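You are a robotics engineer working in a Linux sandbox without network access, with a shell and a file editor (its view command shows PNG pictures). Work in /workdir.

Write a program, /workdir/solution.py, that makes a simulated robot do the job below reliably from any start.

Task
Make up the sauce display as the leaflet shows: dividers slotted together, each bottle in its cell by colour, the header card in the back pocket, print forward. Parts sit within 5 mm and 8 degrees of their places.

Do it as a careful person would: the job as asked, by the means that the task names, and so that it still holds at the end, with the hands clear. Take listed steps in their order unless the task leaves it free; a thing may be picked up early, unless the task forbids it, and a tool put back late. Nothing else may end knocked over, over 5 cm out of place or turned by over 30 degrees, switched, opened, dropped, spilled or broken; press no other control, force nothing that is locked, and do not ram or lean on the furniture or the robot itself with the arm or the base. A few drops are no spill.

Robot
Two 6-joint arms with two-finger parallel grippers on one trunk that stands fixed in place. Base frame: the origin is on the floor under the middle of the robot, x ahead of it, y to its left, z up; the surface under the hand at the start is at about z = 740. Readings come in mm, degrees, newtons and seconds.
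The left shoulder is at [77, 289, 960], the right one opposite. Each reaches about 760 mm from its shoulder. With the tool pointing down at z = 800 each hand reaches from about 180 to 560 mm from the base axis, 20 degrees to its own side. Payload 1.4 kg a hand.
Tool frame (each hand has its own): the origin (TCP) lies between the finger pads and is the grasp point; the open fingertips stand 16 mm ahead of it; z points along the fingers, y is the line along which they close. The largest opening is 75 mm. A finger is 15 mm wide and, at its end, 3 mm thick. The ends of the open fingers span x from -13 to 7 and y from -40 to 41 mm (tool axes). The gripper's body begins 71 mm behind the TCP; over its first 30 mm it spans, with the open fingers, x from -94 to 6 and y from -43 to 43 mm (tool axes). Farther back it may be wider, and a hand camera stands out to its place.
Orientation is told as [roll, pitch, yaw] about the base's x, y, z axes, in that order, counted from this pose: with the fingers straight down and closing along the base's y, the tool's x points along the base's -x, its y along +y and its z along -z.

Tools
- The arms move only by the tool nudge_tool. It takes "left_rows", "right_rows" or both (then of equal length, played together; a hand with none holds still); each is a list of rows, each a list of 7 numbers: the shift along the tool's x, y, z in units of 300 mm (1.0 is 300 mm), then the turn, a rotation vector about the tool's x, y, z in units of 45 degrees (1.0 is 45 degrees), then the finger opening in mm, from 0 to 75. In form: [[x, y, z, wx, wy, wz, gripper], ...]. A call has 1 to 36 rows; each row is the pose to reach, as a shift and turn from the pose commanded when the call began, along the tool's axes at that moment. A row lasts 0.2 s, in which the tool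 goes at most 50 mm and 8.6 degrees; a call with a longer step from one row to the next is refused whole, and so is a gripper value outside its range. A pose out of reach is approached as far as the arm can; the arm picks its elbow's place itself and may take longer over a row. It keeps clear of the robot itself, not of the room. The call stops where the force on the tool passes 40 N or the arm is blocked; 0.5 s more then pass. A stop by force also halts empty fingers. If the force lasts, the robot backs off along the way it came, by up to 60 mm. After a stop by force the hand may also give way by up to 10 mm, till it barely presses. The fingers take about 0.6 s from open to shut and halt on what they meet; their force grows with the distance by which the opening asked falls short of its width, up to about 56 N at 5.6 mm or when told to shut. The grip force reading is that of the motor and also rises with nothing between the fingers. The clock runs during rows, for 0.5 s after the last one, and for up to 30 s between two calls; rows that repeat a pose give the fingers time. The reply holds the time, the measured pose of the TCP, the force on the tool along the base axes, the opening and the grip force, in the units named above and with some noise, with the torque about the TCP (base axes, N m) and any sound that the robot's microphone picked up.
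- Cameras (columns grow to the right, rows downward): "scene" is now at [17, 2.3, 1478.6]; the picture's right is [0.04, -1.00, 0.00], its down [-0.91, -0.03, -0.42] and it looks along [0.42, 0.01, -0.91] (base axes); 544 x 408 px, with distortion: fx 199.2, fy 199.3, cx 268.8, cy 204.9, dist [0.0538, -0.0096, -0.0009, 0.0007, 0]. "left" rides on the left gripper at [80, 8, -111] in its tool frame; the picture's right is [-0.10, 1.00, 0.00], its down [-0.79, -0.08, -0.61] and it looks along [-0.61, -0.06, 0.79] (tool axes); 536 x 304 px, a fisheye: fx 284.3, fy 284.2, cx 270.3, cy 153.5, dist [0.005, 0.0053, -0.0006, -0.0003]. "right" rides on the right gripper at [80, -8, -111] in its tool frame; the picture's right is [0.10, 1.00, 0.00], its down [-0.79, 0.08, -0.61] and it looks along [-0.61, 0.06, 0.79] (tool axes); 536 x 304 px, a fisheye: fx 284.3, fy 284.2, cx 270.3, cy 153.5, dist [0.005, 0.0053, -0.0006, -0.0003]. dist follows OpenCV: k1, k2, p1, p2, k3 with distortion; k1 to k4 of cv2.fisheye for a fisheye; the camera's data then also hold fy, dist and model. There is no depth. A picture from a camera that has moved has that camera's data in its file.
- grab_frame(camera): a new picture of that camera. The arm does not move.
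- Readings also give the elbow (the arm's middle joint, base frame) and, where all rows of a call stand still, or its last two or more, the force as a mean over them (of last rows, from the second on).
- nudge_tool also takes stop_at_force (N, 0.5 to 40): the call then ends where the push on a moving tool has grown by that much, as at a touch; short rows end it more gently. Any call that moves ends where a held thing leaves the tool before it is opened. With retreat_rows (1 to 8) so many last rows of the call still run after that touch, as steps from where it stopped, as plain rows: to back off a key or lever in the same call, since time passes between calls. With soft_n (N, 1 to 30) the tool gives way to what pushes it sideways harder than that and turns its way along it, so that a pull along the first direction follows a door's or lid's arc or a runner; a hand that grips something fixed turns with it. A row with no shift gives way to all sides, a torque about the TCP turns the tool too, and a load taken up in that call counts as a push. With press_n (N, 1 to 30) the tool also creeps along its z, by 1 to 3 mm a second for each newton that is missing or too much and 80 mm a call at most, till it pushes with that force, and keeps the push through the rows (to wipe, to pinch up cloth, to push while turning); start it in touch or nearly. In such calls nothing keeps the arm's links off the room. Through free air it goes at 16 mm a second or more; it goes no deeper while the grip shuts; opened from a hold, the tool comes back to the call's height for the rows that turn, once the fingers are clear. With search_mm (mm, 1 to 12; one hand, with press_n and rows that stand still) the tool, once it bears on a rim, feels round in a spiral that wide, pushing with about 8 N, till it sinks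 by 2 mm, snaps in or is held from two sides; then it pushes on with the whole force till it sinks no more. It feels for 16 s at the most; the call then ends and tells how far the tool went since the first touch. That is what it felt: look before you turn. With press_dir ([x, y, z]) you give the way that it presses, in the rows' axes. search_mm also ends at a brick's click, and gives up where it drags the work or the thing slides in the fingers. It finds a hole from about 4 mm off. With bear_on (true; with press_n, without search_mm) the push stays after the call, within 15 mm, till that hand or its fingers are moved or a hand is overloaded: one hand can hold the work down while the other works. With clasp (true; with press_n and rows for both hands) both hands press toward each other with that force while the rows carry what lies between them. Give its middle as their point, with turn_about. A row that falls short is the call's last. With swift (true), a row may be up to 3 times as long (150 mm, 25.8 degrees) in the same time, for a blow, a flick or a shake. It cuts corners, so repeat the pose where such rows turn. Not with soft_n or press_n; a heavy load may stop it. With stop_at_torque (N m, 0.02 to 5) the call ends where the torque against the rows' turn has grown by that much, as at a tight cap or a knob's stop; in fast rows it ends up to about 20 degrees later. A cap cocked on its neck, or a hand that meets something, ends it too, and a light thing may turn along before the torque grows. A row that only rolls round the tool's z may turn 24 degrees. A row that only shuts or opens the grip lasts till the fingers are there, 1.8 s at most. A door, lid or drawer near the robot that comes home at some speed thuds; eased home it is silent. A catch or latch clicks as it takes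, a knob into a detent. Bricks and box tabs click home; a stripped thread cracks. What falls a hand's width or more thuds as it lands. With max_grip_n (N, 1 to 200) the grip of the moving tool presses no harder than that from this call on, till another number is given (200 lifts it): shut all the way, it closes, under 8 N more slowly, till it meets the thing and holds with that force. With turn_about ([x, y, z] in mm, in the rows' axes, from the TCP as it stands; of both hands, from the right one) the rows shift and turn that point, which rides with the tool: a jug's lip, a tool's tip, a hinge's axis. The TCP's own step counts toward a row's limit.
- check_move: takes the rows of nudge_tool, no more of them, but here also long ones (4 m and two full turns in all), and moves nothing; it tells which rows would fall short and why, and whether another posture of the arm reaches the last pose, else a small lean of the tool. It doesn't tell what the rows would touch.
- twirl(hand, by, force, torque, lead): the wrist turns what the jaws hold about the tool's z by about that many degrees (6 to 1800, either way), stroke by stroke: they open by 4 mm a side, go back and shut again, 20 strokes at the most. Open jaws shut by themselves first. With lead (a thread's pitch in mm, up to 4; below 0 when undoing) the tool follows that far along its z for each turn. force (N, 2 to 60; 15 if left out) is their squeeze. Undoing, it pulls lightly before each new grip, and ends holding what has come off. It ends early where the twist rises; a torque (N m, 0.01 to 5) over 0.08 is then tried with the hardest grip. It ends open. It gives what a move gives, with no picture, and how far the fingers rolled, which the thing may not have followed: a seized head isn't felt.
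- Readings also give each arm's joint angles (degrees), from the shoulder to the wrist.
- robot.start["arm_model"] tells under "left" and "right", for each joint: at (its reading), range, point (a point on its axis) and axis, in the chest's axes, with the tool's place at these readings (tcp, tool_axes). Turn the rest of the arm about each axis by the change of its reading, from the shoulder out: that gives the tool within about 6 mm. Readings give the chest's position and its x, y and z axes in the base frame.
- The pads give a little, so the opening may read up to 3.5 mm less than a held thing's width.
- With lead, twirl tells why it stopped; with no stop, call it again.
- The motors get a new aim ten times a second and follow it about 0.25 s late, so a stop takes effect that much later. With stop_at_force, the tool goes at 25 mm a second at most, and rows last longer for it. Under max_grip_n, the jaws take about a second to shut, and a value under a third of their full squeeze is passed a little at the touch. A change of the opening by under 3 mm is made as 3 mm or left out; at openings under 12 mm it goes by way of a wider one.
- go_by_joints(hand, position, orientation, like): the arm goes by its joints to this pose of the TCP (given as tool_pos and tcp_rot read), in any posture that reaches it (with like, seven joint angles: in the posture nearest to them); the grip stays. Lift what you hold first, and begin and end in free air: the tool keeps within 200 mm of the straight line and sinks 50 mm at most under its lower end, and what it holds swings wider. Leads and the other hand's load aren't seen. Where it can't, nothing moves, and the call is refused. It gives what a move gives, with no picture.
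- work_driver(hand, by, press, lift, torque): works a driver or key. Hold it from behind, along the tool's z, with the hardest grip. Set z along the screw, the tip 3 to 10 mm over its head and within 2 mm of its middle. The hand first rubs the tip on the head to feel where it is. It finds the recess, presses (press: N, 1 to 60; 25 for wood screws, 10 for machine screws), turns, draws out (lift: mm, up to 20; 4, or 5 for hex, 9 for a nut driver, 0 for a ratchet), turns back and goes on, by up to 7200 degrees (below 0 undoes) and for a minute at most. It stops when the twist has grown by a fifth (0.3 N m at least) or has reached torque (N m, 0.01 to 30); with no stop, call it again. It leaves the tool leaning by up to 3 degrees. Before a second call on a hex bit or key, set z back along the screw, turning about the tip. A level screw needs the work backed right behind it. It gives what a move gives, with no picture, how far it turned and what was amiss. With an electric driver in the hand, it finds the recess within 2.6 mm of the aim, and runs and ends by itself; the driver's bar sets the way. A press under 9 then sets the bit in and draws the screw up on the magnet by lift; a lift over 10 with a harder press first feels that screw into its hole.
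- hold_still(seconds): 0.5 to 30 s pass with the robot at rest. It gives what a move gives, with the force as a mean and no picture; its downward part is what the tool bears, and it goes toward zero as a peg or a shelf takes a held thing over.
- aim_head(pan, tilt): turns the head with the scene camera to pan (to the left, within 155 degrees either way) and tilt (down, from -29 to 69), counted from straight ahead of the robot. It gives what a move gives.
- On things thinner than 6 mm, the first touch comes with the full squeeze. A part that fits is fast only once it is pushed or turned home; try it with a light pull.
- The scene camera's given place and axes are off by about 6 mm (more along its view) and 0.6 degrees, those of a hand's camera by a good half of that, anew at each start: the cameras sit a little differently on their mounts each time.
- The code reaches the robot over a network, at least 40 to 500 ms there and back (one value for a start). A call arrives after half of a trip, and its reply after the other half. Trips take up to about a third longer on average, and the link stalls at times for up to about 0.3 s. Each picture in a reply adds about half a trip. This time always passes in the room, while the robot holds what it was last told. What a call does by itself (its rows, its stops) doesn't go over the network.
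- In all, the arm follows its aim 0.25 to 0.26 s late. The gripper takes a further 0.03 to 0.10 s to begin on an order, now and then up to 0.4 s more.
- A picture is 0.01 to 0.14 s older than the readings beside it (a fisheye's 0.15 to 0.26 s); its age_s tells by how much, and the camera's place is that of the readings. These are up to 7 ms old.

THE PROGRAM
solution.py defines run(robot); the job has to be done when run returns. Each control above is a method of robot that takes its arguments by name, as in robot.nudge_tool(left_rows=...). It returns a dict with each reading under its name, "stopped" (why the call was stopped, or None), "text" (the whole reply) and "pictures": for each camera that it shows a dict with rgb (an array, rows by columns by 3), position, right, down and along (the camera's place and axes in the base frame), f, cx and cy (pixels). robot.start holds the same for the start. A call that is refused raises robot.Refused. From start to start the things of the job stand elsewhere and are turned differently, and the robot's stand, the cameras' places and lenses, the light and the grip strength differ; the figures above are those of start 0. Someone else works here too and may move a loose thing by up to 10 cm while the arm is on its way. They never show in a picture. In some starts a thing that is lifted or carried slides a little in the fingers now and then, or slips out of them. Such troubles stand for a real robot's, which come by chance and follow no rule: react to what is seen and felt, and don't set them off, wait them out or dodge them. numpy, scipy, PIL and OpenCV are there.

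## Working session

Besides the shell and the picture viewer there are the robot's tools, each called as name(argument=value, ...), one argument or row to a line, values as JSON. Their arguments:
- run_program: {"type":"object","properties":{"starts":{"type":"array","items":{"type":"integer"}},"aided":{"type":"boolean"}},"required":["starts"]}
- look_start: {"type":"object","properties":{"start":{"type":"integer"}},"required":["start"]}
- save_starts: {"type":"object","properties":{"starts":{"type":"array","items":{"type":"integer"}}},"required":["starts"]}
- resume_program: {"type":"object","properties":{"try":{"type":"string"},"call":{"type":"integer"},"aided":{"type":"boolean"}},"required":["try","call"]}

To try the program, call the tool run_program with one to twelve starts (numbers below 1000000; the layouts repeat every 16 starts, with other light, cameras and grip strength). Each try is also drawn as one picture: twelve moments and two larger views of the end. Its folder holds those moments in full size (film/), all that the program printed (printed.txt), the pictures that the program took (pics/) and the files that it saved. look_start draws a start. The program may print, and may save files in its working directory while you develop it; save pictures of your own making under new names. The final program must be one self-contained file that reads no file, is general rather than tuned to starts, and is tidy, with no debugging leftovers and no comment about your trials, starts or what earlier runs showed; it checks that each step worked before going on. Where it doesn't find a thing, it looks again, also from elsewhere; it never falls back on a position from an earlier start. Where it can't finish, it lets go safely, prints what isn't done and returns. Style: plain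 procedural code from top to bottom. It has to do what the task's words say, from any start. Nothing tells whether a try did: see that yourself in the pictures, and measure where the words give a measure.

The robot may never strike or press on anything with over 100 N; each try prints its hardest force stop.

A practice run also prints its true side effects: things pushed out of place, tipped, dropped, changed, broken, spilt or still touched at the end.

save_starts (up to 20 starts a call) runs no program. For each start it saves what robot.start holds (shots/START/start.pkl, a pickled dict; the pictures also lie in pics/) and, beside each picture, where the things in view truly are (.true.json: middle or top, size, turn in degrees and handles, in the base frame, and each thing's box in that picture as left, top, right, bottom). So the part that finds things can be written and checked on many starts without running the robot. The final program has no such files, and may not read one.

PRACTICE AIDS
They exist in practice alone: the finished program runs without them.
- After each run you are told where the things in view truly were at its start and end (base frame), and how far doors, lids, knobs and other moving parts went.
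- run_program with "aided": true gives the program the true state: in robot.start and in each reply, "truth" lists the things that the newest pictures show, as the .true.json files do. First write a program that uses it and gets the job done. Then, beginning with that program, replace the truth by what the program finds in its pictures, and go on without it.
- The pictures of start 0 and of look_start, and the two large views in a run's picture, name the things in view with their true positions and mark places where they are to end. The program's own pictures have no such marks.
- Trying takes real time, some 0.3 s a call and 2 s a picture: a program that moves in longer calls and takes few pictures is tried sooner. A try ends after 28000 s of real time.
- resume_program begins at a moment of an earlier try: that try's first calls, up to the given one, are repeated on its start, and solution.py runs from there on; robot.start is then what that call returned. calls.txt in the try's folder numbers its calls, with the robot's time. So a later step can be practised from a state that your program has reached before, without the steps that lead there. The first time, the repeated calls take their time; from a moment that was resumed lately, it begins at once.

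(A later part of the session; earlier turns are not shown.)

```bash
cd /workdir; cat dev.py; cat src/z_dev.py; cat build.py; cat ed.py
```

```text
import os; os.environ.setdefault('OMP_NUM_THREADS','1'); os.environ.setdefault('OPENBLAS_NUM_THREADS','1')
import glob,pickle,time,sys
for f in sorted(glob.glob('/workdir/src/[a-y]_*.py')): exec(compile(open(f).read(),f,'exec'))
from mont import mont,load
np.set_printoptions(precision=2,suppress=True,linewidth=170)
def overlay(p,camera,solids,s=3,box=None,show=None,flip=True):
    im=cv2.resize(p['rgb'],None,fx=s,fy=s,interpolation=cv2.INTER_CUBIC)
    sh=solids if show is None else show
    if sh:
        X=np.vstack([x['points'] for x in sh]); T=np.vstack([x['tangents'] for x in sh])
        i,_,lk=match_edges(p,camera,solids,X,T,2,True); off,hh=best_offsets(lk,2)
        for (u,v),o,h in zip((project(p,camera,X[i])+.5)*s-.5,off,hh): cv2.circle(im,(int(round(u)),int(round(v))),1,(255,255,255) if h>.6 and abs(o)<1 else (255,0,255) if h>.6 else (0,255,255),-1)
    if box is not None: im=im[int(max(0,box[1])*s):int(box[3]*s),int(max(0,box[0])*s):int(box[2]*s)]
    return np.ascontiguousarray(im[::-1,::-1] if p['model']=='fisheye' and flip else im)
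def true_parts(tr,org):
    out=[]
    for t in tr:
        if t['name'] in('display tray','leaflet') or not('bottle' in t['name'] or t['name'] in SHAPES): continue
        n=t['name']; k=n.split()[0] if 'bottle' in n else n
        c=np.array(t['centre'])-org; c[2]=t['foot_top_z'][0]-740
        if n=='header card': c[2]=6
        out.append((k,shift(*c)@turn('z',90 if n=='short divider' else 0)))
    return out
def mkjob(s=0):
    job=new_job(SimpleNamespace(start=pickle.load(open(f'/workdir/shots/{s%16}/start.pkl','rb')))); job.mishaps=0; return job
def truth_of(s):
    import json
    T={}
    for f in glob.glob(f'/workdir/shots/{s%16}/pics/*.true.json'):
        for t in json.load(open(f))['things']: T[t['name'],tuple(t['centre'])]=t
    T=list(T.values()); x,y,_=[t for t in T if t['name']=='long divider'][0]['centre']
    return T,np.array([x+130,y,740.])
def snaps(run):
    d=glob.glob(f'/workdir/runs/{run}*')[0]; S,org=pickle.load(open(d+'/snaps.pkl','rb'))
    try: idx=pickle.load(open(d+'/idx.pkl','rb'))
    except Exception:
        idx={int(cv2.imread(f).sum()):f for f in glob.glob(d+'/pics/*.png')}; pickle.dump(idx,open(d+'/idx.pkl','wb'))
    out=[]
    for n,p,key,cam,kind,pose,rest,hands,a,truth in S:
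        out.append(SimpleNamespace(n=n,p=p,file=idx[key],cam=cam,kind=kind,pose=pose,rest=rest,hands=hands,args=a,truth=truth,org=org,run=run))
    return out
def unpack(s):
    p=dict(s.p,rgb=cv2.imread(s.file)[...,::-1].copy())
    others=BENCH+STATION+solids_of([new_part(k,T) for k,T in s.rest])+[x for g,T,own in s.hands for x in placed(gripper(g,'unknown',1 if own else 4),T)]
    return p,others,new_part(s.kind,s.pose.copy())
def crop(s,part=None,size=360,half=None):
    p,others,pt=unpack(s); pt=part or pt; body=solids_of([pt]); u=project(p,s.cam,edge_points(body)); u=u[u[:,0]>-500]
    c=(u.min(0)+u.max(0))/2; h=half or max(u.max(0)-u.min(0))/2+12; k=size/(2*h)
    im=overlay(p,s.cam,others+body,k,show=body,flip=False)
    im=cv2.getRectSubPix(im,(size,size),tuple(map(float,c*k))); im=np.ascontiguousarray(im[::-1,::-1])
    cv2.putText(im,f'{s.run}:{s.n}',(3,14),0,.5,(255,255,255),1); return im


# ================= development only =================
import pickle as _pk, time as _tm, os as _os, sys as _sys, traceback as _tb
np.set_printoptions(precision=1, suppress=True, linewidth=200)
_D = SimpleNamespace(log=[], n=0, truth=[], org=None, out=None, job=None, k=0, t0=_tm.time())
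def _say(*a):
    print(f"[{_D.n}]", *a, file=_D.out, flush=True)
class _Bot:
    def __init__(s, robot):
        s.r = robot; s.start = robot.start; s.Refused = robot.Refused; s.note(robot.start)
    def note(s, r):
        if r.get("truth"): _D.truth = r["truth"]
        for t in _D.truth:
            if t["name"] == "display tray" and _D.org is None: _D.tray = t
    def __getattr__(s, name):
        def call(**k):
            _D.n += 1
            r = getattr(s.r, name)(**k); s.note(r)
            _D.log.append((_D.n, name, k, {a: ({c: {d: e for d, e in p.items() if d != "rgb"} for c, p in b.items()} if a == "pictures" else b) for a, b in r.items()}))
            if name == "nudge_tool":
                h = "left" if "left_rows" in k else "right"
                extra = r["text"][:300] if r["stopped"] or "out of reach" in r["text"] else ""
                snd = [v for a, v in r.items() if "sound" in a or "hear" in a]
                _D.last = (h, r, extra, snd)
            return r
        return call
def _true(part):
    best = None
    for t in _D.truth:
        if t["name"].startswith(part.kind.replace("fallen ", "")) and _D.org is not None:
            d = pivot_of(part) - (np.array(t["centre"]) - _D.org)
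            if best is None or norm(d) < norm(best[0]): best = (d, t["tilt"], t["yaw"])
    return "" if best is None else f"est-true {best[0]} tilt {best[1]} yaw {best[2]}"
def _wrap(name, after=None, before=None):
    f = globals()[name]
    def g(*a, **k):
        if before: before(*a, **k)
        r = f(*a, **k)
        if after: after(r, *a, **k)
        return r
    globals()[name] = g
def _fit(r, *a, **k): _D.fit = r
def _play(r, job, moves, **k):
  for arm, aims in moves:
    h, rep, extra, snd = _D.last; h = arm.hand
    _say(f"   {h[0].upper()} n{len(aims)} at {tool_pose(job, arm)[:3, 3]} lag {difference(arm.reading, arm.aim)} F{np.array(rep[h + '_wrist_force'])} gap {arm.gap} t{rep['clock']}", extra, *snd,
         *([f"foot {arm.load.pose[:3, 3]}"] if arm.load else []))
def _put(job, *a, **k):
    _D.job = job; _D.k += 1
    state = dict(vars(job)); state.pop("robot")
    for arm in job.arms.values(): arm.lens = dict(arm.lens, rgb=arm.lens["rgb"][..., :0])
    _pk.dump((state, _D.org, _D.n, _D.k), open(f"ck_{_D.k:02d}.pkl", "wb"))
    _say(f"===== ck {_D.k} {a[0]} real {_tm.time() - _D.t0:.0f}s")
def _station(r, job):
    for t in _D.truth:
        if t["name"] == "long divider": _D.org = np.array([t["centre"][0] + 130, t["centre"][1], 740.])
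    _say("station", inv(job.base)[:3, 3], _D.org)
def _keep(job, view, part, *a, **k):
    _D.snaps.append((_D.n, {c: d for c, d in view.picture.items() if c != "rgb"}, int(view.picture["rgb"].sum()), view.camera, part.kind, part.pose.copy(),
                     [(p.kind, p.pose.copy()) for p in all_but(job, part)], [(h.gap, tool_pose(job, h), h is view.arm) for h in job.arms.values()], a, _D.truth))
OTHER = {"left": "right", "right": "left"}
_D.snaps = []; _D.np = 0
_wrap("fit_part", before=_keep)
_wrap("fit", _fit); _wrap("play", _play); _wrap("do_step", before=_put); _wrap("find_station", _station)
_wrap("place_hand", lambda r, job, arm, p: _say(f"  look {arm.hand} n{_D.fit.count} sh{_D.fit.share:.2f} step {_D.fit.step}"))
_D.fits = []
_wrap("fit_part", lambda r, job, view, part, *a, **k: _D.fits.append(f"{view.arm.hand[0].upper() if view.arm else 'S'}{r.count}/{r.share:.2f}"))
def _loc(r, job, views, part, guesses):
    _say(f"  {'cell' if part.done else 'part'} {part.kind} {'' if r else 'NO'} {' '.join(_D.fits)} foot {part.pose[:3, 3]} up {np.degrees(part.pose[:2, 2])} yaw {np.degrees(np.arctan2(part.pose[1, 1], part.pose[0, 1])):.0f}", _true(part)); _D.fits.clear()
_wrap("locate", _loc)
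_wrap("sight_load", lambda r, *a: r > 3 and _say(f"  slid {r:.1f}"))
_wrap("way_in", lambda r, *a: _say("  offset", r))
_wrap("survey", lambda r, job: _say("survey", *[f"{p.kind[0]}{p.pose[:2, 3].round()}" for p in job.parts if is_bottle(p) and not p.done]))
_wrap("carry_out", before=lambda job, p: _say(f"plan {p.part.kind} {p.arm.hand} cost {p.cost:.2f} hold {p.hold[:3, 3]} tilt {np.degrees(np.arccos(-p.hold[2, 2])):.0f} angle {p.angle} skew {p.skew} part {p.part.pose[:3, 3]} seat {p.seat[:3, 3]}"))
_wrap("calibrate", lambda r, job, arm: _say("mount", difference(new_arm(arm.hand, 0).mount, arm.mount)))
_wrap("second_hand", lambda p, *a: _say(f"aid cost {p.cost:.2f} tilt {np.degrees(np.arccos(-p.hold[2, 2])):.0f} skew {p.skew}"))
for _n in ("watch", "take", "hand_over", "set_in", "lower", "let_go", "look_round", "put_back", "show_load", "withdraw"):
    _wrap(_n, before=lambda *a, _n=_n, **k: _say("--", _n))
def _photos(job):
    if not _D.truth: return
    for c in ("scene", "left", "right"): grab(job, c)
    _say("TRUTH", " ".join(f"{t['name'][0]}{(np.array(t['centre']) - _D.org).astype(int).tolist()}{'t%d' % t['tilt'] if t['tilt'] > 1 else ''}{'y%d' % t['yaw'] if t['name'] in SHAPES or t['tilt'] > 20 else ''}".replace(" ", "") for t in _D.truth if "bottle" in t["name"] or t["name"] in SHAPES))
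_wrap("free_hands", before=_photos); _wrap("withdraw", lambda r, job: _photos(job))
_init = Trouble.__init__
def _trouble(s, *a):
    _init(s, *a); _say("TROUBLE", *a)
Trouble.__init__ = _trouble
def _lifts(job, *a):
    job.mishaps = 0; survey(job)
    for i in range(40):
        B = [p for p in job.parts if is_bottle(p)]; part = B[i // 2 % len(B)]
        try:
            plan = choose(job, [part], shift(*part.pose[:2, 3]))
            if plan.cost == np.inf: continue
            job.plan = plan; arm = plan.arm
            if tool_pose(job, job.arms[OTHER[arm.hand]])[2, 3] < 250: travel(job, job.arms[OTHER[arm.hand]], parked(job.arms[OTHER[arm.hand]]))
            _say("plan lift", i, part.kind, part.pose[:2, 3]); take(job, plan)
            up = joints_for(arm.hand, shift(z=100) @ arm.reading)
            if joint_room(arm.hand, up).min() > 2: follow(job, arm, [arm.joints, up])
            put_back(job, arm)
        except Trouble:
            try: free_hands(job)
            except Trouble: free_hands(job)
            survey(job)
_D.dice = np.random.default_rng(int(_tm.time())); _D.drops = 0
def _drop(job, arm, seat):
    part = arm.load
    if _ONLY == "DROP" and part.kind in LEAFLET_ROW and in_tray(seat) and not job.mishaps and part.pose[0, 3] > -115 and _D.dice.random() < 0.6 and _D.drops < 3 and _D.dropped != _D.k:
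        for _ in range(20):
            a = _D.dice.uniform(0, 2 * np.pi); step = np.array([0, 0, 45, 22 * np.cos(a), 22 * np.sin(a), 0])
            q = joints_for(arm.hand, displaced(arm.aim, step))
            if joint_room(arm.hand, q).min() > 3 and clearance(arm_balls(job, arm, q, 62), obstacles(job, arm)) > 5:
                _D.drops += 1; _D.dropped = _D.k
                glide(job, [(arm, step)]); set_fingers(job, arm, 62); set_fingers(job, arm, 62); set_fingers(job, arm, 0)
                raise Trouble("dev drop")
_D.dropped = -1
_carry = carry_out
def carry_out(job, plan):
    part = plan.part
    if _ONLY == "MOVE" and part.kind in LEAFLET_ROW and not job.mishaps and not in_tray(part.pose):
        true = part.pose
        for _ in range(30):
            a, r = _D.dice.uniform(0, 2 * np.pi), _D.dice.uniform(25, 100)
            part.pose = shift(r * np.cos(a), r * np.sin(a)) @ true
            if part.pose[0, 3] > -180 and abs(part.pose[1, 3]) > 160 and room_at(all_but(job, part), part.pose[None, :2, 3])[0] > 35:
                other = choose(job, [part], plan.seat)
                if other.cost < 3:
                    _say("FAKE MOVE", true[:2, 3], "believed", part.pose[:2, 3]); vars(plan).update(vars(other)); break
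        else: part.pose = true
    _carry(job, plan)
_wrap("set_in", before=_drop)
_wrap("seek_bottle", lambda r, job, c: _say("sought", c, job.parts[-1].kind, pivot_of(job.parts[-1]), job.parts[-1].pose[:3, 2], _true(job.parts[-1])))
_wrap("righting_seat", lambda r, *a: _say("righting", r[:3, 3], r[:3, 2], r[:3, 0]))
_run, _steps = run, leaflet_steps
def run(robot):
    global set_up, new_job, leaflet_steps, do_step
    _D.out = open("trace.txt", "w")
    bot = _Bot(robot)
    if _RESUME and robot.start.get("clock", 9) > 1:
        state, _D.org, _D.n, _D.k = _pk.loads(_RESUME[min(_RESUME, key=lambda c: min(norm(np.subtract(c, p)) for p in [q["position"] for q in robot.start["pictures"].values()] + [robot.start.get("left_tool_pos", 0)]))]); _D.k -= 1
        job = SimpleNamespace(robot=bot, **state)
        job.elbow_room = getattr(job, "elbow_room", 50)
        new_job, set_up, leaflet_steps = (lambda robot: job), (lambda job: 0), (lambda n=sum(p.done for p in job.parts): _steps()[n:])
    if _ONLY == "LIFTS":
        do_step, leaflet_steps = _lifts, lambda: [("red", 0, 0)]
    elif _ONLY == "MOVE": leaflet_steps = lambda: _steps()[:11]
    elif _ONLY and _ONLY != "DROP": leaflet_steps = lambda: eval(_ONLY, dict(S=_steps()))
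    try:
        _run(bot)
    except Exception:
        _say(_tb.format_exc()); print(_tb.format_exc()[-150:])
    finally:
        _pk.dump((_D.snaps, _D.org), open("snaps.pkl", "wb"))
        _say(f"end real {_tm.time() - _D.t0:.0f}s")
        _pk.dump((_D.log, {a: b for a, b in robot.start.items() if a != "pictures"}), open("log.pkl", "wb"))
# python3 build.py [final | dev [RUN CK]...]
import os,sys,glob,pickle
src=''.join(open(f).read() for f in sorted(glob.glob('/workdir/src/[a-y]_*.py'))).rstrip()+'\n'
if sys.argv[1]=='dev':
    blobs={}
    for run,k in zip(sys.argv[2::2],sys.argv[3::2]):
        d=glob.glob(f'/workdir/runs/{run}*')[0]; blob=open(f'{d}/ck_{int(k):02d}.pkl','rb').read(); n=pickle.loads(blob)[2]
        r=[r for m,_,_,r in pickle.load(open(d+'/log.pkl','rb'))[0] if m==n][0]
        key=tuple(map(float,r['left_tool_pos'] if 'left_tool_pos' in r else list(r['pictures'].values())[0]['position'])); blobs[key]=blob; print('resume',d,'call',n,key)
    src+=f'\n_RESUME = {blobs!r}\n_ONLY = {os.environ.get("ONLY","")!r}\n'+open('/workdir/src/z_dev.py').read()
open('/workdir/solution.py','w').write(src); compile(src,'solution.py','exec')
def sub(f,a,b,n=1):
    f='/workdir/src/'+[x for x in __import__('os').listdir('/workdir/src') if x.startswith(f)][0]
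    s=open(f).read(); assert s.count(a)>=1,(f,a); open(f,'w').write(s.replace(a,b) if n==0 else s.replace(a,b,n))
def func(f,name,new):
    import re
    f='/workdir/src/'+[x for x in __import__('os').listdir('/workdir/src') if x.startswith(f)][0]
    s=open(f).read(); m=re.search(r'^def '+name+r'\(.*?(?=^\S|\Z)',s[s.index('def '+name+'('):].replace('def '+name+'(','def '+name+'(',1),re.S|re.M)
    i=s.index('\ndef '+name+'(')+1; m=re.search(r'\n\n\n(?=\S)|\n*\Z',s[i:]); j=i+m.start()
    open(f,'w').write(s[:i]+new.strip('\n')+s[j:] if new.strip() else s[:i]+s[j+3:])
```

```bash
cd /workdir; cat mont.py; cat > t60.py <<'E'
from dev import *
d='runs/027_start134/pics/'
ims=[cv2.imread(d+n+'.png') for n in ('027_right','029_right','032_right','034_right','037_right','012_left')]
ims=[np.ascontiguousarray(i[::-1,::-1]) for i in ims]
cv2.imwrite('tmp/m.png',np.vstack([np.hstack(ims[:3]),np.hstack(ims[3:])]))
E
python3 t60.py; cat runs/027_start134/calls.txt | head -50; cat runs/027_start134/pics/027_right.json
```

```text
import sys,glob,pickle,cv2,numpy as np
def load(run,i):
    f=glob.glob(f'runs/{run}*/snap_{i:03d}_*.pkl')[0]
    d=pickle.load(open(f,'rb')); cam=list(d['reply']['pictures'])[0]
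    return cam,d['reply']['pictures'][cam],d['last'],d['reply'].get('truth')
def mont(ims,cols,out,s=1,labels=None):
    ims=[cv2.resize(i,None,fx=s,fy=s,interpolation=cv2.INTER_CUBIC) if s!=1 else i.copy() for i in ims]
    h=max(i.shape[0] for i in ims); w=max(i.shape[1] for i in ims)
    M=np.zeros((h*((len(ims)+cols-1)//cols),w*cols,3),np.uint8)
    for k,i in enumerate(ims):
        if labels: cv2.putText(i,str(labels[k]),(5,20),0,.6,(255,0,255),2)
        M[k//cols*h:k//cols*h+i.shape[0],k%cols*w:k%cols*w+i.shape[1]]=i
    cv2.imwrite(out,M[:,:,::-1])
if __name__=='__main__':
    run=sys.argv[1]; cols=int(sys.argv[2]); s=float(sys.argv[3]); ids=list(map(int,sys.argv[4:]))
    ims=[]
    for i in ids:
        cam,p,_,_=load(run,i)
        ims.append(np.ascontiguousarray(p['rgb'][::-1,::-1]) if cam!='scene' else p['rgb'])
    mont(ims,cols,'tmp/a.png',s,ids)
1 1.2 s nudge_tool
2 3.7 s nudge_tool
3 4.9 s nudge_tool
4 7.4 s nudge_tool
5 7.5 s grab_frame
6 10.1 s nudge_tool
7 11.3 s nudge_tool
8 11.5 s grab_frame
9 18.2 s nudge_tool
10 18.4 s grab_frame
11 20.5 s nudge_tool
12 20.7 s grab_frame
13 24.2 s nudge_tool
14 24.4 s grab_frame
15 29.1 s nudge_tool
16 29.2 s grab_frame
17 33.2 s nudge_tool
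18 33.4 s grab_frame
19 38.6 s nudge_tool
20 44.6 s nudge_tool
21 44.7 s grab_frame
22 47.3 s nudge_tool
23 47.5 s grab_frame
24 51.0 s nudge_tool
25 51.2 s grab_frame
26 55.9 s nudge_tool
27 56.1 s grab_frame
28 60.0 s nudge_tool
29 60.1 s grab_frame
30 65.6 s nudge_tool
31 66.9 s nudge_tool
32 68.2 s nudge_tool
{"position": [360.1, -137.9, 1081.7], "right": [-0.5057, 0.8617, -0.0416], "down": [0.3801, 0.2658, 0.8859], "along": [0.7745, 0.4322, -0.4619], "f": 284.3, "cx": 270.3, "cy": 153.5, "fy": 284.2, "dist": [0.005, 0.0053, -0.0006, -0.0003], "model": "fisheye", "age_s": 0.178}
```

View /workdir/tmp/m.png

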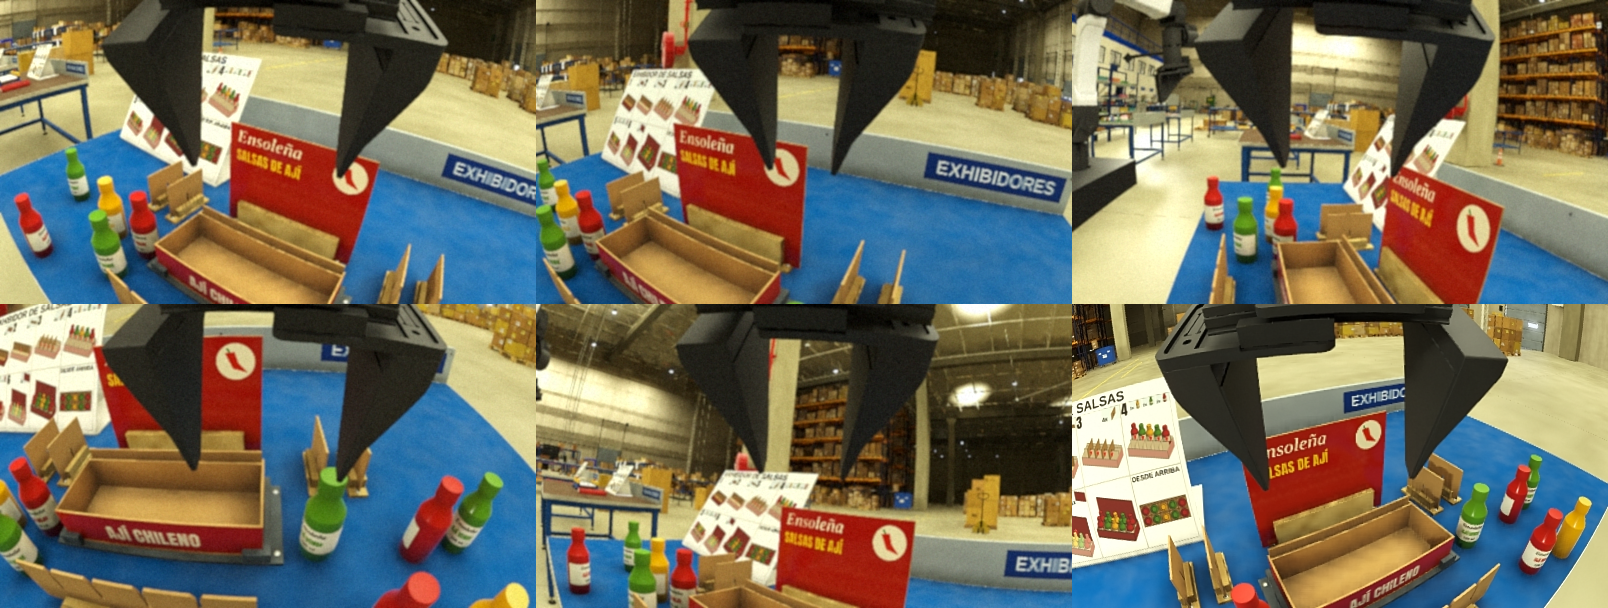

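```bash
cd /workdir; cat src/f_move.py src/h_plan.py
```

```text
# ---------------------------------------------------------------- moving

ROW_UNITS = np.repeat([300, 45], 3)
FOREARM_RADIUS = 55
HAND_BALLS = [(x, y, -84, 20) for x in (-76, -44, -12) for y in (-30, 0, 30)]
HAND_BALLS += [(-44, 0, -120, 34), (-44, 0, -166, 42), (20, 0, -125, 12), (50, 0, -122, 13)]


@cache
def hand_balls(opening):
    """Balls (x, y, z, radius) that cover a hand, in its tool frame."""
    tips = edge_points(gripper(opening))[::4]
    carriers = [(x, s * (opening / 2 + 12), -58, 14) for x in (-7, -35, -60) for s in (-1, 1)]
    return np.vstack([np.c_[tips, np.ones(len(tips))], carriers, HAND_BALLS])


def arm_balls(job, arm, joints, opening, loaded=True):
    """Balls that cover the forearm, the hand with its camera and what it holds, in the bench frame."""
    balls = np.vstack([hand_balls(round(opening)), [*apply(arm.mount, (0, 0, -11)), 18]])
    tool, (elbow, wrist) = tool_pose(job, arm, joints), (job.base @ link_frames(arm.hand, joints))[2:4, :3, 3]
    forearm = np.c_[np.linspace(elbow, wrist, 6), np.full(6, FOREARM_RADIUS)]
    balls = np.vstack([np.c_[apply(tool, balls[:, :3]), balls[:, 3]], forearm])
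    return np.vstack([balls, part_balls(arm.load.kind, tool @ arm.grip)]) if arm.load and loaded else balls


def part_balls(kind, pose):
    outline = apply(pose, edge_points(SHAPES[kind])[::5])
    return np.c_[outline, np.ones(len(outline))]


def obstacles(job, arm, *ignored):
    """The solids and the other arm's balls, which this arm has to keep clear of."""
    other = other_arm(job, arm)
    solids = BENCH + placed(BENCH, shift(-150)) + LEAFLET + STATION
    for part in all_but(job, arm.load, *ignored):
        margin = 5 if is_bottle(part) and not part.done else 0
        solids += [dict(solid, offsets=solid["offsets"] + margin, radius=solid["radius"] + margin)
                   for solid in solids_of([part])]
    middles, radii = (np.array([solid[key] for solid in solids]) for key in ("middle", "radius"))
    return SimpleNamespace(solids=solids, middles=middles, radii=radii, berth=10, elbow_room=job.elbow_room,
                           balls=arm_balls(job, other, other.joints, other.opening, False))


def clearance(balls, around):
    """The room that the balls have. The robot itself insists on more of it between a forearm and the other arm."""
    gaps = cdist(balls[:, :3], around.balls[:, :3]) - balls[:, 3:] - around.balls[:, 3] - around.berth
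    least = min(40, (gaps - around.elbow_room * (np.maximum(balls[:, 3:], around.balls[:, 3]) == FOREARM_RADIUS)).min())
    near = cdist(around.middles, balls[:, :3]) - around.radii[:, None] - balls[:, 3] < least
    for i in np.flatnonzero(near.any(1)):
        solid, some = around.solids[i], balls[near[i]]
        least = min(least, ((some[:, :3] @ solid["normals"].T - solid["offsets"]).max(1) - some[:, 3]).min())
    return least


def strain(job, arm, poses, opening, around):
    """How close the poses come to the joints' limits and to obstacles; infinite if one can't be taken."""
    postures = [joints_at(job, arm, pose) for pose in poses]
    rooms = np.array([joint_room(arm.hand, joints) for joints in postures])
    if rooms.min() < 2:
        return np.inf
    free = min(clearance(arm_balls(job, arm, joints, opening), around) for joints in postures)
    return np.exp(-rooms.min(0) / (8, 8, 14, 8, 14, 25)).sum() + 2 * np.exp(-free / 8) if free > 1 else np.inf


def row_for(arm, aim):
    return [*(difference(np.eye(4), inv(arm.aim) @ aim) / ROW_UNITS).tolist(), float(arm.opening)]


def play(job, moves, **options):
    """Sends arms through commanded poses. Each move is an arm and its poses."""
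    for first in range(0, len(moves[0][1]), 36):
        batches = [(arm, [within_reach(arm.hand, aim) for aim in aims[first:first + 36]]) for arm, aims in moves]
        rows = {arm.hand + "_rows": [row_for(arm, aim) for aim in aims] for arm, aims in batches}
        try:
            reply = job.robot.nudge_tool(**rows, **options)
        except job.robot.Refused as refusal:
            raise Trouble(f"a move was refused: {refusal}")
        take_readings(job, reply)
        why = reply["stopped"] or ("out of reach" in reply["text"] and "out of reach")
        for arm, aims in batches:
            arm.aim = arm.reading if why else aims[-1]
        if why:
            job.elbow_room += 8 * ("meet the other arm" in reply["text"])
            raise Trouble(f"a move ended early: {why}")


def gently(count):
    """Shares of a way, row by row: a soft start, a soft end and a rest."""
    shares = np.arange(1, np.ceil(count) + 2) / (np.ceil(count) + 1)
    return np.r_[shares ** 2 * (3 - 2 * shares), 1]


def glide(job, steps, pace=20):
    """Moves the aim of each arm straight by its step."""
    shares = gently(max(max(norm(step[:3]) / pace, norm(step[3:]) / 4) for _, step in steps))
    play(job, [(arm, [displaced(arm.aim, step * share) for share in shares]) for arm, step in steps])


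def step_to(job, arm, goal):
    """The step that takes the tool from where it is to the goal, and so makes up for the arm's lag."""
    return difference(arm.reading, reading_for(job, arm, goal))


def ease(job, arm, goal):
    glide(job, [(arm, step_to(job, arm, goal))])


def rise_by(job, arm, height):
    """Goes straight up. The aim starts from where the arm is, and leads it by what friction takes."""
    glide(job, [(arm, difference(arm.aim, shift(z=height + 5) @ arm.reading))], 12)


def leg_length(arm, start, end):
    """The rows that a move by the joints needs."""
    tools = [link_frames(arm.hand, joints)[-1] for joints in np.linspace(start, end, 7)]
    steps = np.array([difference(a, b) for a, b in zip(tools, tools[1:])])
    return 6 * max(norm(steps[:, :3], axis=1).max() / 30, norm(steps[:, 3:], axis=1).max() / 5.2)


def detours(arm, joints):
    """The posture itself, and those with the tool drawn back, or raised and moved to or from the shoulder."""
    tool, inward = link_frames(arm.hand, joints)[-1], turn("z", joints[0])[:3, 0] * -1
    others = [joints_for(arm.hand, shift(*(inward * back + (0, 0, rise))) @ tool)
              for rise in (0, 30, 70, 120, 180) for back in (0, -60, 50, 130) if rise or back]
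    others.append(joints_for(arm.hand, tool @ shift(z=-70)))
    return [joints] + [other for other in others if joint_room(arm.hand, other).min() > 2]


def find_route(job, arm, end):
    """The shortest clear way to a posture by two detours at the most: a list of postures, or None.
    A way that keeps the load well over the bench is preferred."""
    around, opening = obstacles(job, arm), max(arm.gap, arm.opening)
    ends = [(tool_pose(job, arm, joints)[:3, 3], clearance(arm_balls(job, arm, joints, opening), around))
            for joints in (arm.joints, end)]

    @cache
    def clear(start, stop, margin):
        for joints in np.linspace(start, stop, int(2 * leg_length(arm, start, stop)) + 2):
            at = tool_pose(job, arm, joints)[:3, 3]
            needed = min(margin, *(free - 3 + margin * norm(at - spot) / 120 for spot, free in ends))
            if clearance(arm_balls(job, arm, joints, opening), around) < needed:
                return False
        return True

    @cache
    def overhang(joints):
        return max(0, BENCH_FRONT + 50 - (tool_pose(job, arm, np.array(joints)) @ arm.grip)[0, 3]) if arm.load else 0

    def effort(route):
        turning = norm(np.diff(route, axis=0) * (2, 2, 2, 1, 1, 0.5), axis=1).sum()
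        return turning + overhang(tuple(route[1])) + overhang(tuple(route[2]))

    routes = [np.array([arm.joints, a, b, end]) for a in detours(arm, arm.joints) for b in detours(arm, end)]
    routes.sort(key=effort)
    for margin, route in product((18, 8), routes):
        if all(clear(tuple(route[i]), tuple(route[i + 1]), margin) for i in (0, 2, 1)):
            return route
    return None


def follow(job, arm, route):
    """Moves the arm by its joints from posture to posture."""
    for start, end in zip(route, route[1:]):
        if norm(end - start) > 0.1:
            lag = difference(link_frames(arm.hand, start)[-1], arm.aim)
            rows = leg_length(arm, start, end) + norm(lag[:3]) / 20 + norm(lag[3:]) / 4
            aims = [displaced(link_frames(arm.hand, start + (end - start) * share)[-1], lag * (1 - share))
                    for share in gently(rows)]
            play(job, [(arm, aims)])


def travel(job, arm, end):
    route = find_route(job, arm, end)
    if route is None:
        raise Trouble(f"no clear way for the {arm.hand} arm")
    follow(job, arm, route)


def set_fingers(job, arm, opening, **options):
    arm.opening = opening
    play(job, [(arm, [arm.aim] * 2)], **options)


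def parked(arm):
    """The posture that keeps the arm out of the head camera's view of the bench."""
    return joints_for(arm.hand, shift(200, 530 * SIDE[arm.hand], 1020) @ pointing(30 * SIDE[arm.hand], 10))


# ---------------------------------------------------------------- choosing how to take a part

# How each kind of part is handled:
#   width, opening, let_go   its width in the fingers, and their opening before and after
#   turns, skews             the turns that leave it the same, and how far the fingers may be swung round on it
#   grip, lift, slide        the force and the height to lift it with, and how far it may slide in the fingers
#   yields                   the arm's lag that tells that it bears on something
#   entry, guided            the heights over its seat at which it enters the tray, and from which on it is guided
#   holds                    the tool's poses on it, each with a measure of how little it is liked
#   course                   the stops on its way in, from the lowest up: height, shift to the back,
#                            and, as for the left arm, shift to the left, tilt and swing
FIRM_GRIP = 30
HANDLING = {}

# A divider passes the tray's rim swung a little aside, which makes it shorter than the tray.
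DIVIDER = dict(width=3, opening=30, let_go=18, turns=(0, 180), skews=(0,), grip=FIRM_GRIP, lift=32, slide=12, yields=7)
HANDLING["long divider"] = SimpleNamespace(
    **DIVIDER, entry=RIM - FLOOR, guided=46, course=((12, 0, 0, 0, 0), (42, -18, 0, 0, 10)),
    holds=[(shift(0, PITCH * k, 59) @ pointing(90, tilt), (k + 2) / 3 + abs(tilt - 25) / 100)
           for k, least in ((-2, 15), (-1, 25)) for tilt in range(least, 46, 5)])
HANDLING["short divider"] = SimpleNamespace(
    **DIVIDER, entry=DIVIDER_H, guided=34.5, course=((39, 0, 0, 0, 0), (44, 0, 0, 0, -15)),
    holds=[(shift(0, -30, 59) @ pointing(90, tilt), abs(tilt - 28) / 100) for tilt in range(10, 53, 6)])

# The header card dips its near corner in front of the pocket's tall back wall, leans on that wall, enters,
# and then slides to the pocket's near end, which makes room for the far corner.
HANDLING["header card"] = SimpleNamespace(
    width=3.0, opening=50, let_go=24, turns=(0,), skews=range(0, 25, 4), grip=10, lift=80, slide=np.inf, yields=12,
    entry=POCKET_RIM - FLOOR + 8, guided=46,
    course=((14, 0, 0, 0, 0), (32, 0, 2.5, -4, 0), (48, 1.5, 2.5, -4, 0), (49, 1.5, 2.5, -4, 0),
            (51, 2.5, -5, -4, 0), (61, 3, -5, -4, 0), (62, 3, -5, -4, 0), (63.5, -2, -5, -4, 0)),
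    holds=[(shift(0, -s * 80, CARD_H - 28) @ pointing(90 * s, tilt), tilt / 300)
           for s in (-1, 1) for tilt in (45, 55, 65, 72, 77, 81, 85, 89)])

# A standing bottle is taken by its cap, a fallen one by its body.
BOTTLE = dict(skews=(0,), grip=FIRM_GRIP, lift=25, slide=7, yields=2, entry=DIVIDER_H, guided=0, course=((0,) * 5,))
HANDLING.update(dict.fromkeys(LEAFLET_ROW, SimpleNamespace(
    **BOTTLE, width=24.7, opening=62, let_go=40, turns=range(-90, 91, 15),
    holds=[(shift(z=105) @ pointing(0, tilt), abs(tilt - 25) / 100) for tilt in (15, 25, 32, 39, 46, 53)])))
HANDLING.update(dict.fromkeys(FALLEN.values(), SimpleNamespace(
    **BOTTLE, width=39.0, opening=58, let_go=58, turns=(0,),
    holds=[(shift(-2, 0, 57) @ pointing(0, tilt) @ turn("z", roll), 0)
           for tilt in range(40, 141, 10) for roll in (0, 180)])))

STAND_OFF, HOVER = 60, 26
GOOD_ENOUGH = 3.2               # the cost of a plan under which no bottle is set aside for it


def opening_for(part):
    return HANDLING[part.kind].let_go if in_tray(part.pose) else HANDLING[part.kind].opening


def entry_height(kind, seat):
    """The height over a seat, in the tray or outside it, under which a part may meet something."""
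    return HANDLING[kind].entry if in_tray(seat) else HANDLING[kind].lift - 12


def over(arm, kind, seat, rise):
    """Where a part should be on its way in, at a height over its seat."""
    heights, *columns = np.transpose(HANDLING[kind].course) * in_tray(seat)
    back, aside, tilt, swing = (np.interp(rise, heights, column) for column in columns)
    side = SIDE[arm.hand]
    return displaced(seat, np.array([back, aside * side, rise, tilt * side, 0, swing * side]))


def hovering(arm, kind, seat):
    return over(arm, kind, seat, entry_height(kind, seat) + HOVER)


def grasp_pose(part, hold, angle, skew):
    """The tool at its hold on the part, which is turned by an angle that leaves it the same.
    A skew swings the fingers round, to reach farther."""
    grasp = part.pose @ turn("z", angle) @ hold
    return motion(np.r_[0, 0, 0, 0, 0, -skew * np.sign(grasp[1, 2])], apply(grasp, (0, 0, -10))) @ grasp


def best_seat(job, arm, kind, seat, hold, around):
    """The least strain of setting a part in, and its seat turned to suit."""
    options = []
    for angle in HANDLING[kind].turns:
        turned = seat @ turn("z", angle)
        poses = [turned, shift(z=45) @ turned, hovering(arm, kind, turned)]
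        options.append((strain(job, arm, [pose @ hold for pose in poses], HANDLING[kind].let_go, around), turned))
    return min(options, key=lambda option: option[0])


def ways_to_take(job, arm, part, hold, around):
    """The plans for taking the part by this hold. After a mishap chance has a say, so that another is tried."""
    way, plans = HANDLING[part.kind], []
    for angle, skew in product(way.turns, way.skews):
        grasp = grasp_pose(part, hold, angle, skew)
        poses = [grasp, shift(z=way.lift + 5) @ grasp, grasp @ shift(z=-STAND_OFF)]
        cost = strain(job, arm, poses, opening_for(part), around) + skew / 20 + job.dice.uniform(0, 0.3 * job.mishaps)
        plans.append(SimpleNamespace(cost=cost, arm=arm, part=part, hold=hold, angle=angle, skew=skew))
    return plans


def choose(job, parts, seat):
    """The part, arm and hold that get one of these like parts to the seat with the least strain."""
    plans = [SimpleNamespace(cost=np.inf)]
    for arm, (hold, dislike) in product(free_arms(job), HANDLING[parts[0].kind].holds):
        placing, turned = best_seat(job, arm, parts[0].kind, seat, hold, obstacles(job, arm))
        for part in parts if placing < np.inf else []:
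            start, end = part.pose[1, 3] * SIDE[arm.hand], seat[1, 3] * SIDE[arm.hand]
            crossing = 4 * (start * end < -100) + (start < -50) + (end < -10) / 4
            for plan in ways_to_take(job, arm, part, hold, obstacles(job, arm, part)):
                plan.cost, plan.seat = plan.cost + placing + dislike + crossing, turned
                plans.append(plan)
    return min(plans, key=lambda plan: plan.cost)


def second_hand(job, plan):
    """The other hand's plan for the header card's far end. Held askew by one hand, the card binds in its deep stand."""
    arm = other_arm(job, plan.arm)
    holds = [hold for hold, _ in HANDLING[plan.part.kind].holds if hold[1, 3] != plan.hold[1, 3]]
    around = obstacles(job, arm, plan.part)
    aid = min((p for hold in holds for p in ways_to_take(job, arm, plan.part, hold, around)), key=lambda p: p.cost)
    if aid.cost == np.inf:
        raise Trouble("the second hand does not reach the card")
    return aid


def without(job, parts, *instead):
    """The job as it would be without some parts, and with others instead."""
    return SimpleNamespace(**{**vars(job), "parts": all_but(job, *parts) + list(instead)})


def loose_bottles(job, *but):
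    return [part for part in all_but(job, *but) if part.kind in LEAFLET_ROW and not part.done]


def room_at(parts, spots):
    """How far spots on the bench are from the things on it."""
    return cdist(spots, edge_points(STATION + solids_of(parts))[:, :2]).min(1)


def righting_seat(job, part):
    """Where and how to set a fallen bottle down: upright or, if the wrist can't do that in one go,
    lying with its cap more towards the robot."""
    spots = np.array([(x, y * np.sign(part.pose[1, 3])) for x in (-110, -60, -10) for y in range(200, 441, 60)])
    spots = spots[np.argsort(-room_at(all_but(job, part), spots))[:6]]
    stances = [(turn("z", angle), 0) for angle in range(0, 360, 30)]
    stances += [(lying(heading), 4 + abs(heading - 180) / 30) for heading in range(90, 271, 30)]
    for scene in (job, without(job, loose_bottles(job))):
        options = [(choose(scene, [part], shift(*spot) @ stance).cost + dislike, shift(*spot) @ stance)
                   for spot, (stance, dislike) in product(spots, stances)]
        cost, seat = min(options, key=lambda option: option[0])
        if cost < np.inf:
            return seat
    raise Trouble("the fallen bottle is not within reach")


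def clearing_plan(job, parts, seat, cost):
    """The plan that sets aside one of the bottles that are in the way, or None if that gains little."""
    def cost_without(bottles, *instead):
        return choose(without(job, bottles, *instead), parts, seat).cost

    hindering = loose_bottles(job, *parts)
    least = cost_without(hindering)
    if not least < cost - 1:
        return None
    wanted = min(cost - 1, max(least + 0.7, GOOD_ENOUGH))
    for other in sorted(hindering, key=lambda other: -min(norm((other.pose - part.pose)[:2, 3]) for part in parts)):
        rest = [bottle for bottle in hindering if bottle is not other]
        if cost_without(rest) < wanted:
            hindering = rest
    for other in hindering:
        spots = np.array([(x, y * np.sign(other.pose[1, 3])) for x in range(-160, 41, 20) for y in range(200, 441, 20)])
        room = np.minimum(room_at(job.parts, spots), spots[:, 0] - BENCH_FRONT)
        for _ in range(6):
            spot = spots[room.argmax()]
            plan, moved = choose(job, [other], shift(*spot)), new_part(other.kind, shift(*spot))
            if room.max() > 38 and plan.cost < GOOD_ENOUGH and cost_without(hindering, moved) < wanted + 0.2:
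                return plan
            room[norm(spots - spot, axis=1) < 35] = 0
    return None


def watch(job, helper, plan):
    """Brings the free hand to where its camera sees the part go in, clear of the working arm."""
    around, kind = obstacles(job, helper), plan.part.kind
    hover = hovering(plan.arm, kind, plan.seat)
    work = [grasp_pose(plan.part, plan.hold, plan.angle, plan.skew), plan.seat @ plan.hold, hover @ plan.hold]
    midway = shift(*(plan.seat - plan.part.pose)[:3, 3] / 2) @ plan.part.pose
    spots = [shift(z=rise) @ pose for pose in (plan.part.pose, midway, plan.seat) for rise in (0, 60, 120)]
    around.balls = np.vstack([arm_balls(job, plan.arm, joints_at(job, plan.arm, pose), 75) for pose in work]
                             + [part_balls(kind, pose) for pose in spots])
    around.berth += 22
    hiding = solids_of(all_but(job, plan.part)) + placed(gripper(HANDLING[kind].width), hover @ plan.hold)
    for joints in viewpoints(job, helper, new_part(kind, shift(z=-10) @ hover), around, hiding)[:1]:
        helper.opening = 75
        travel(job, helper, joints)
```

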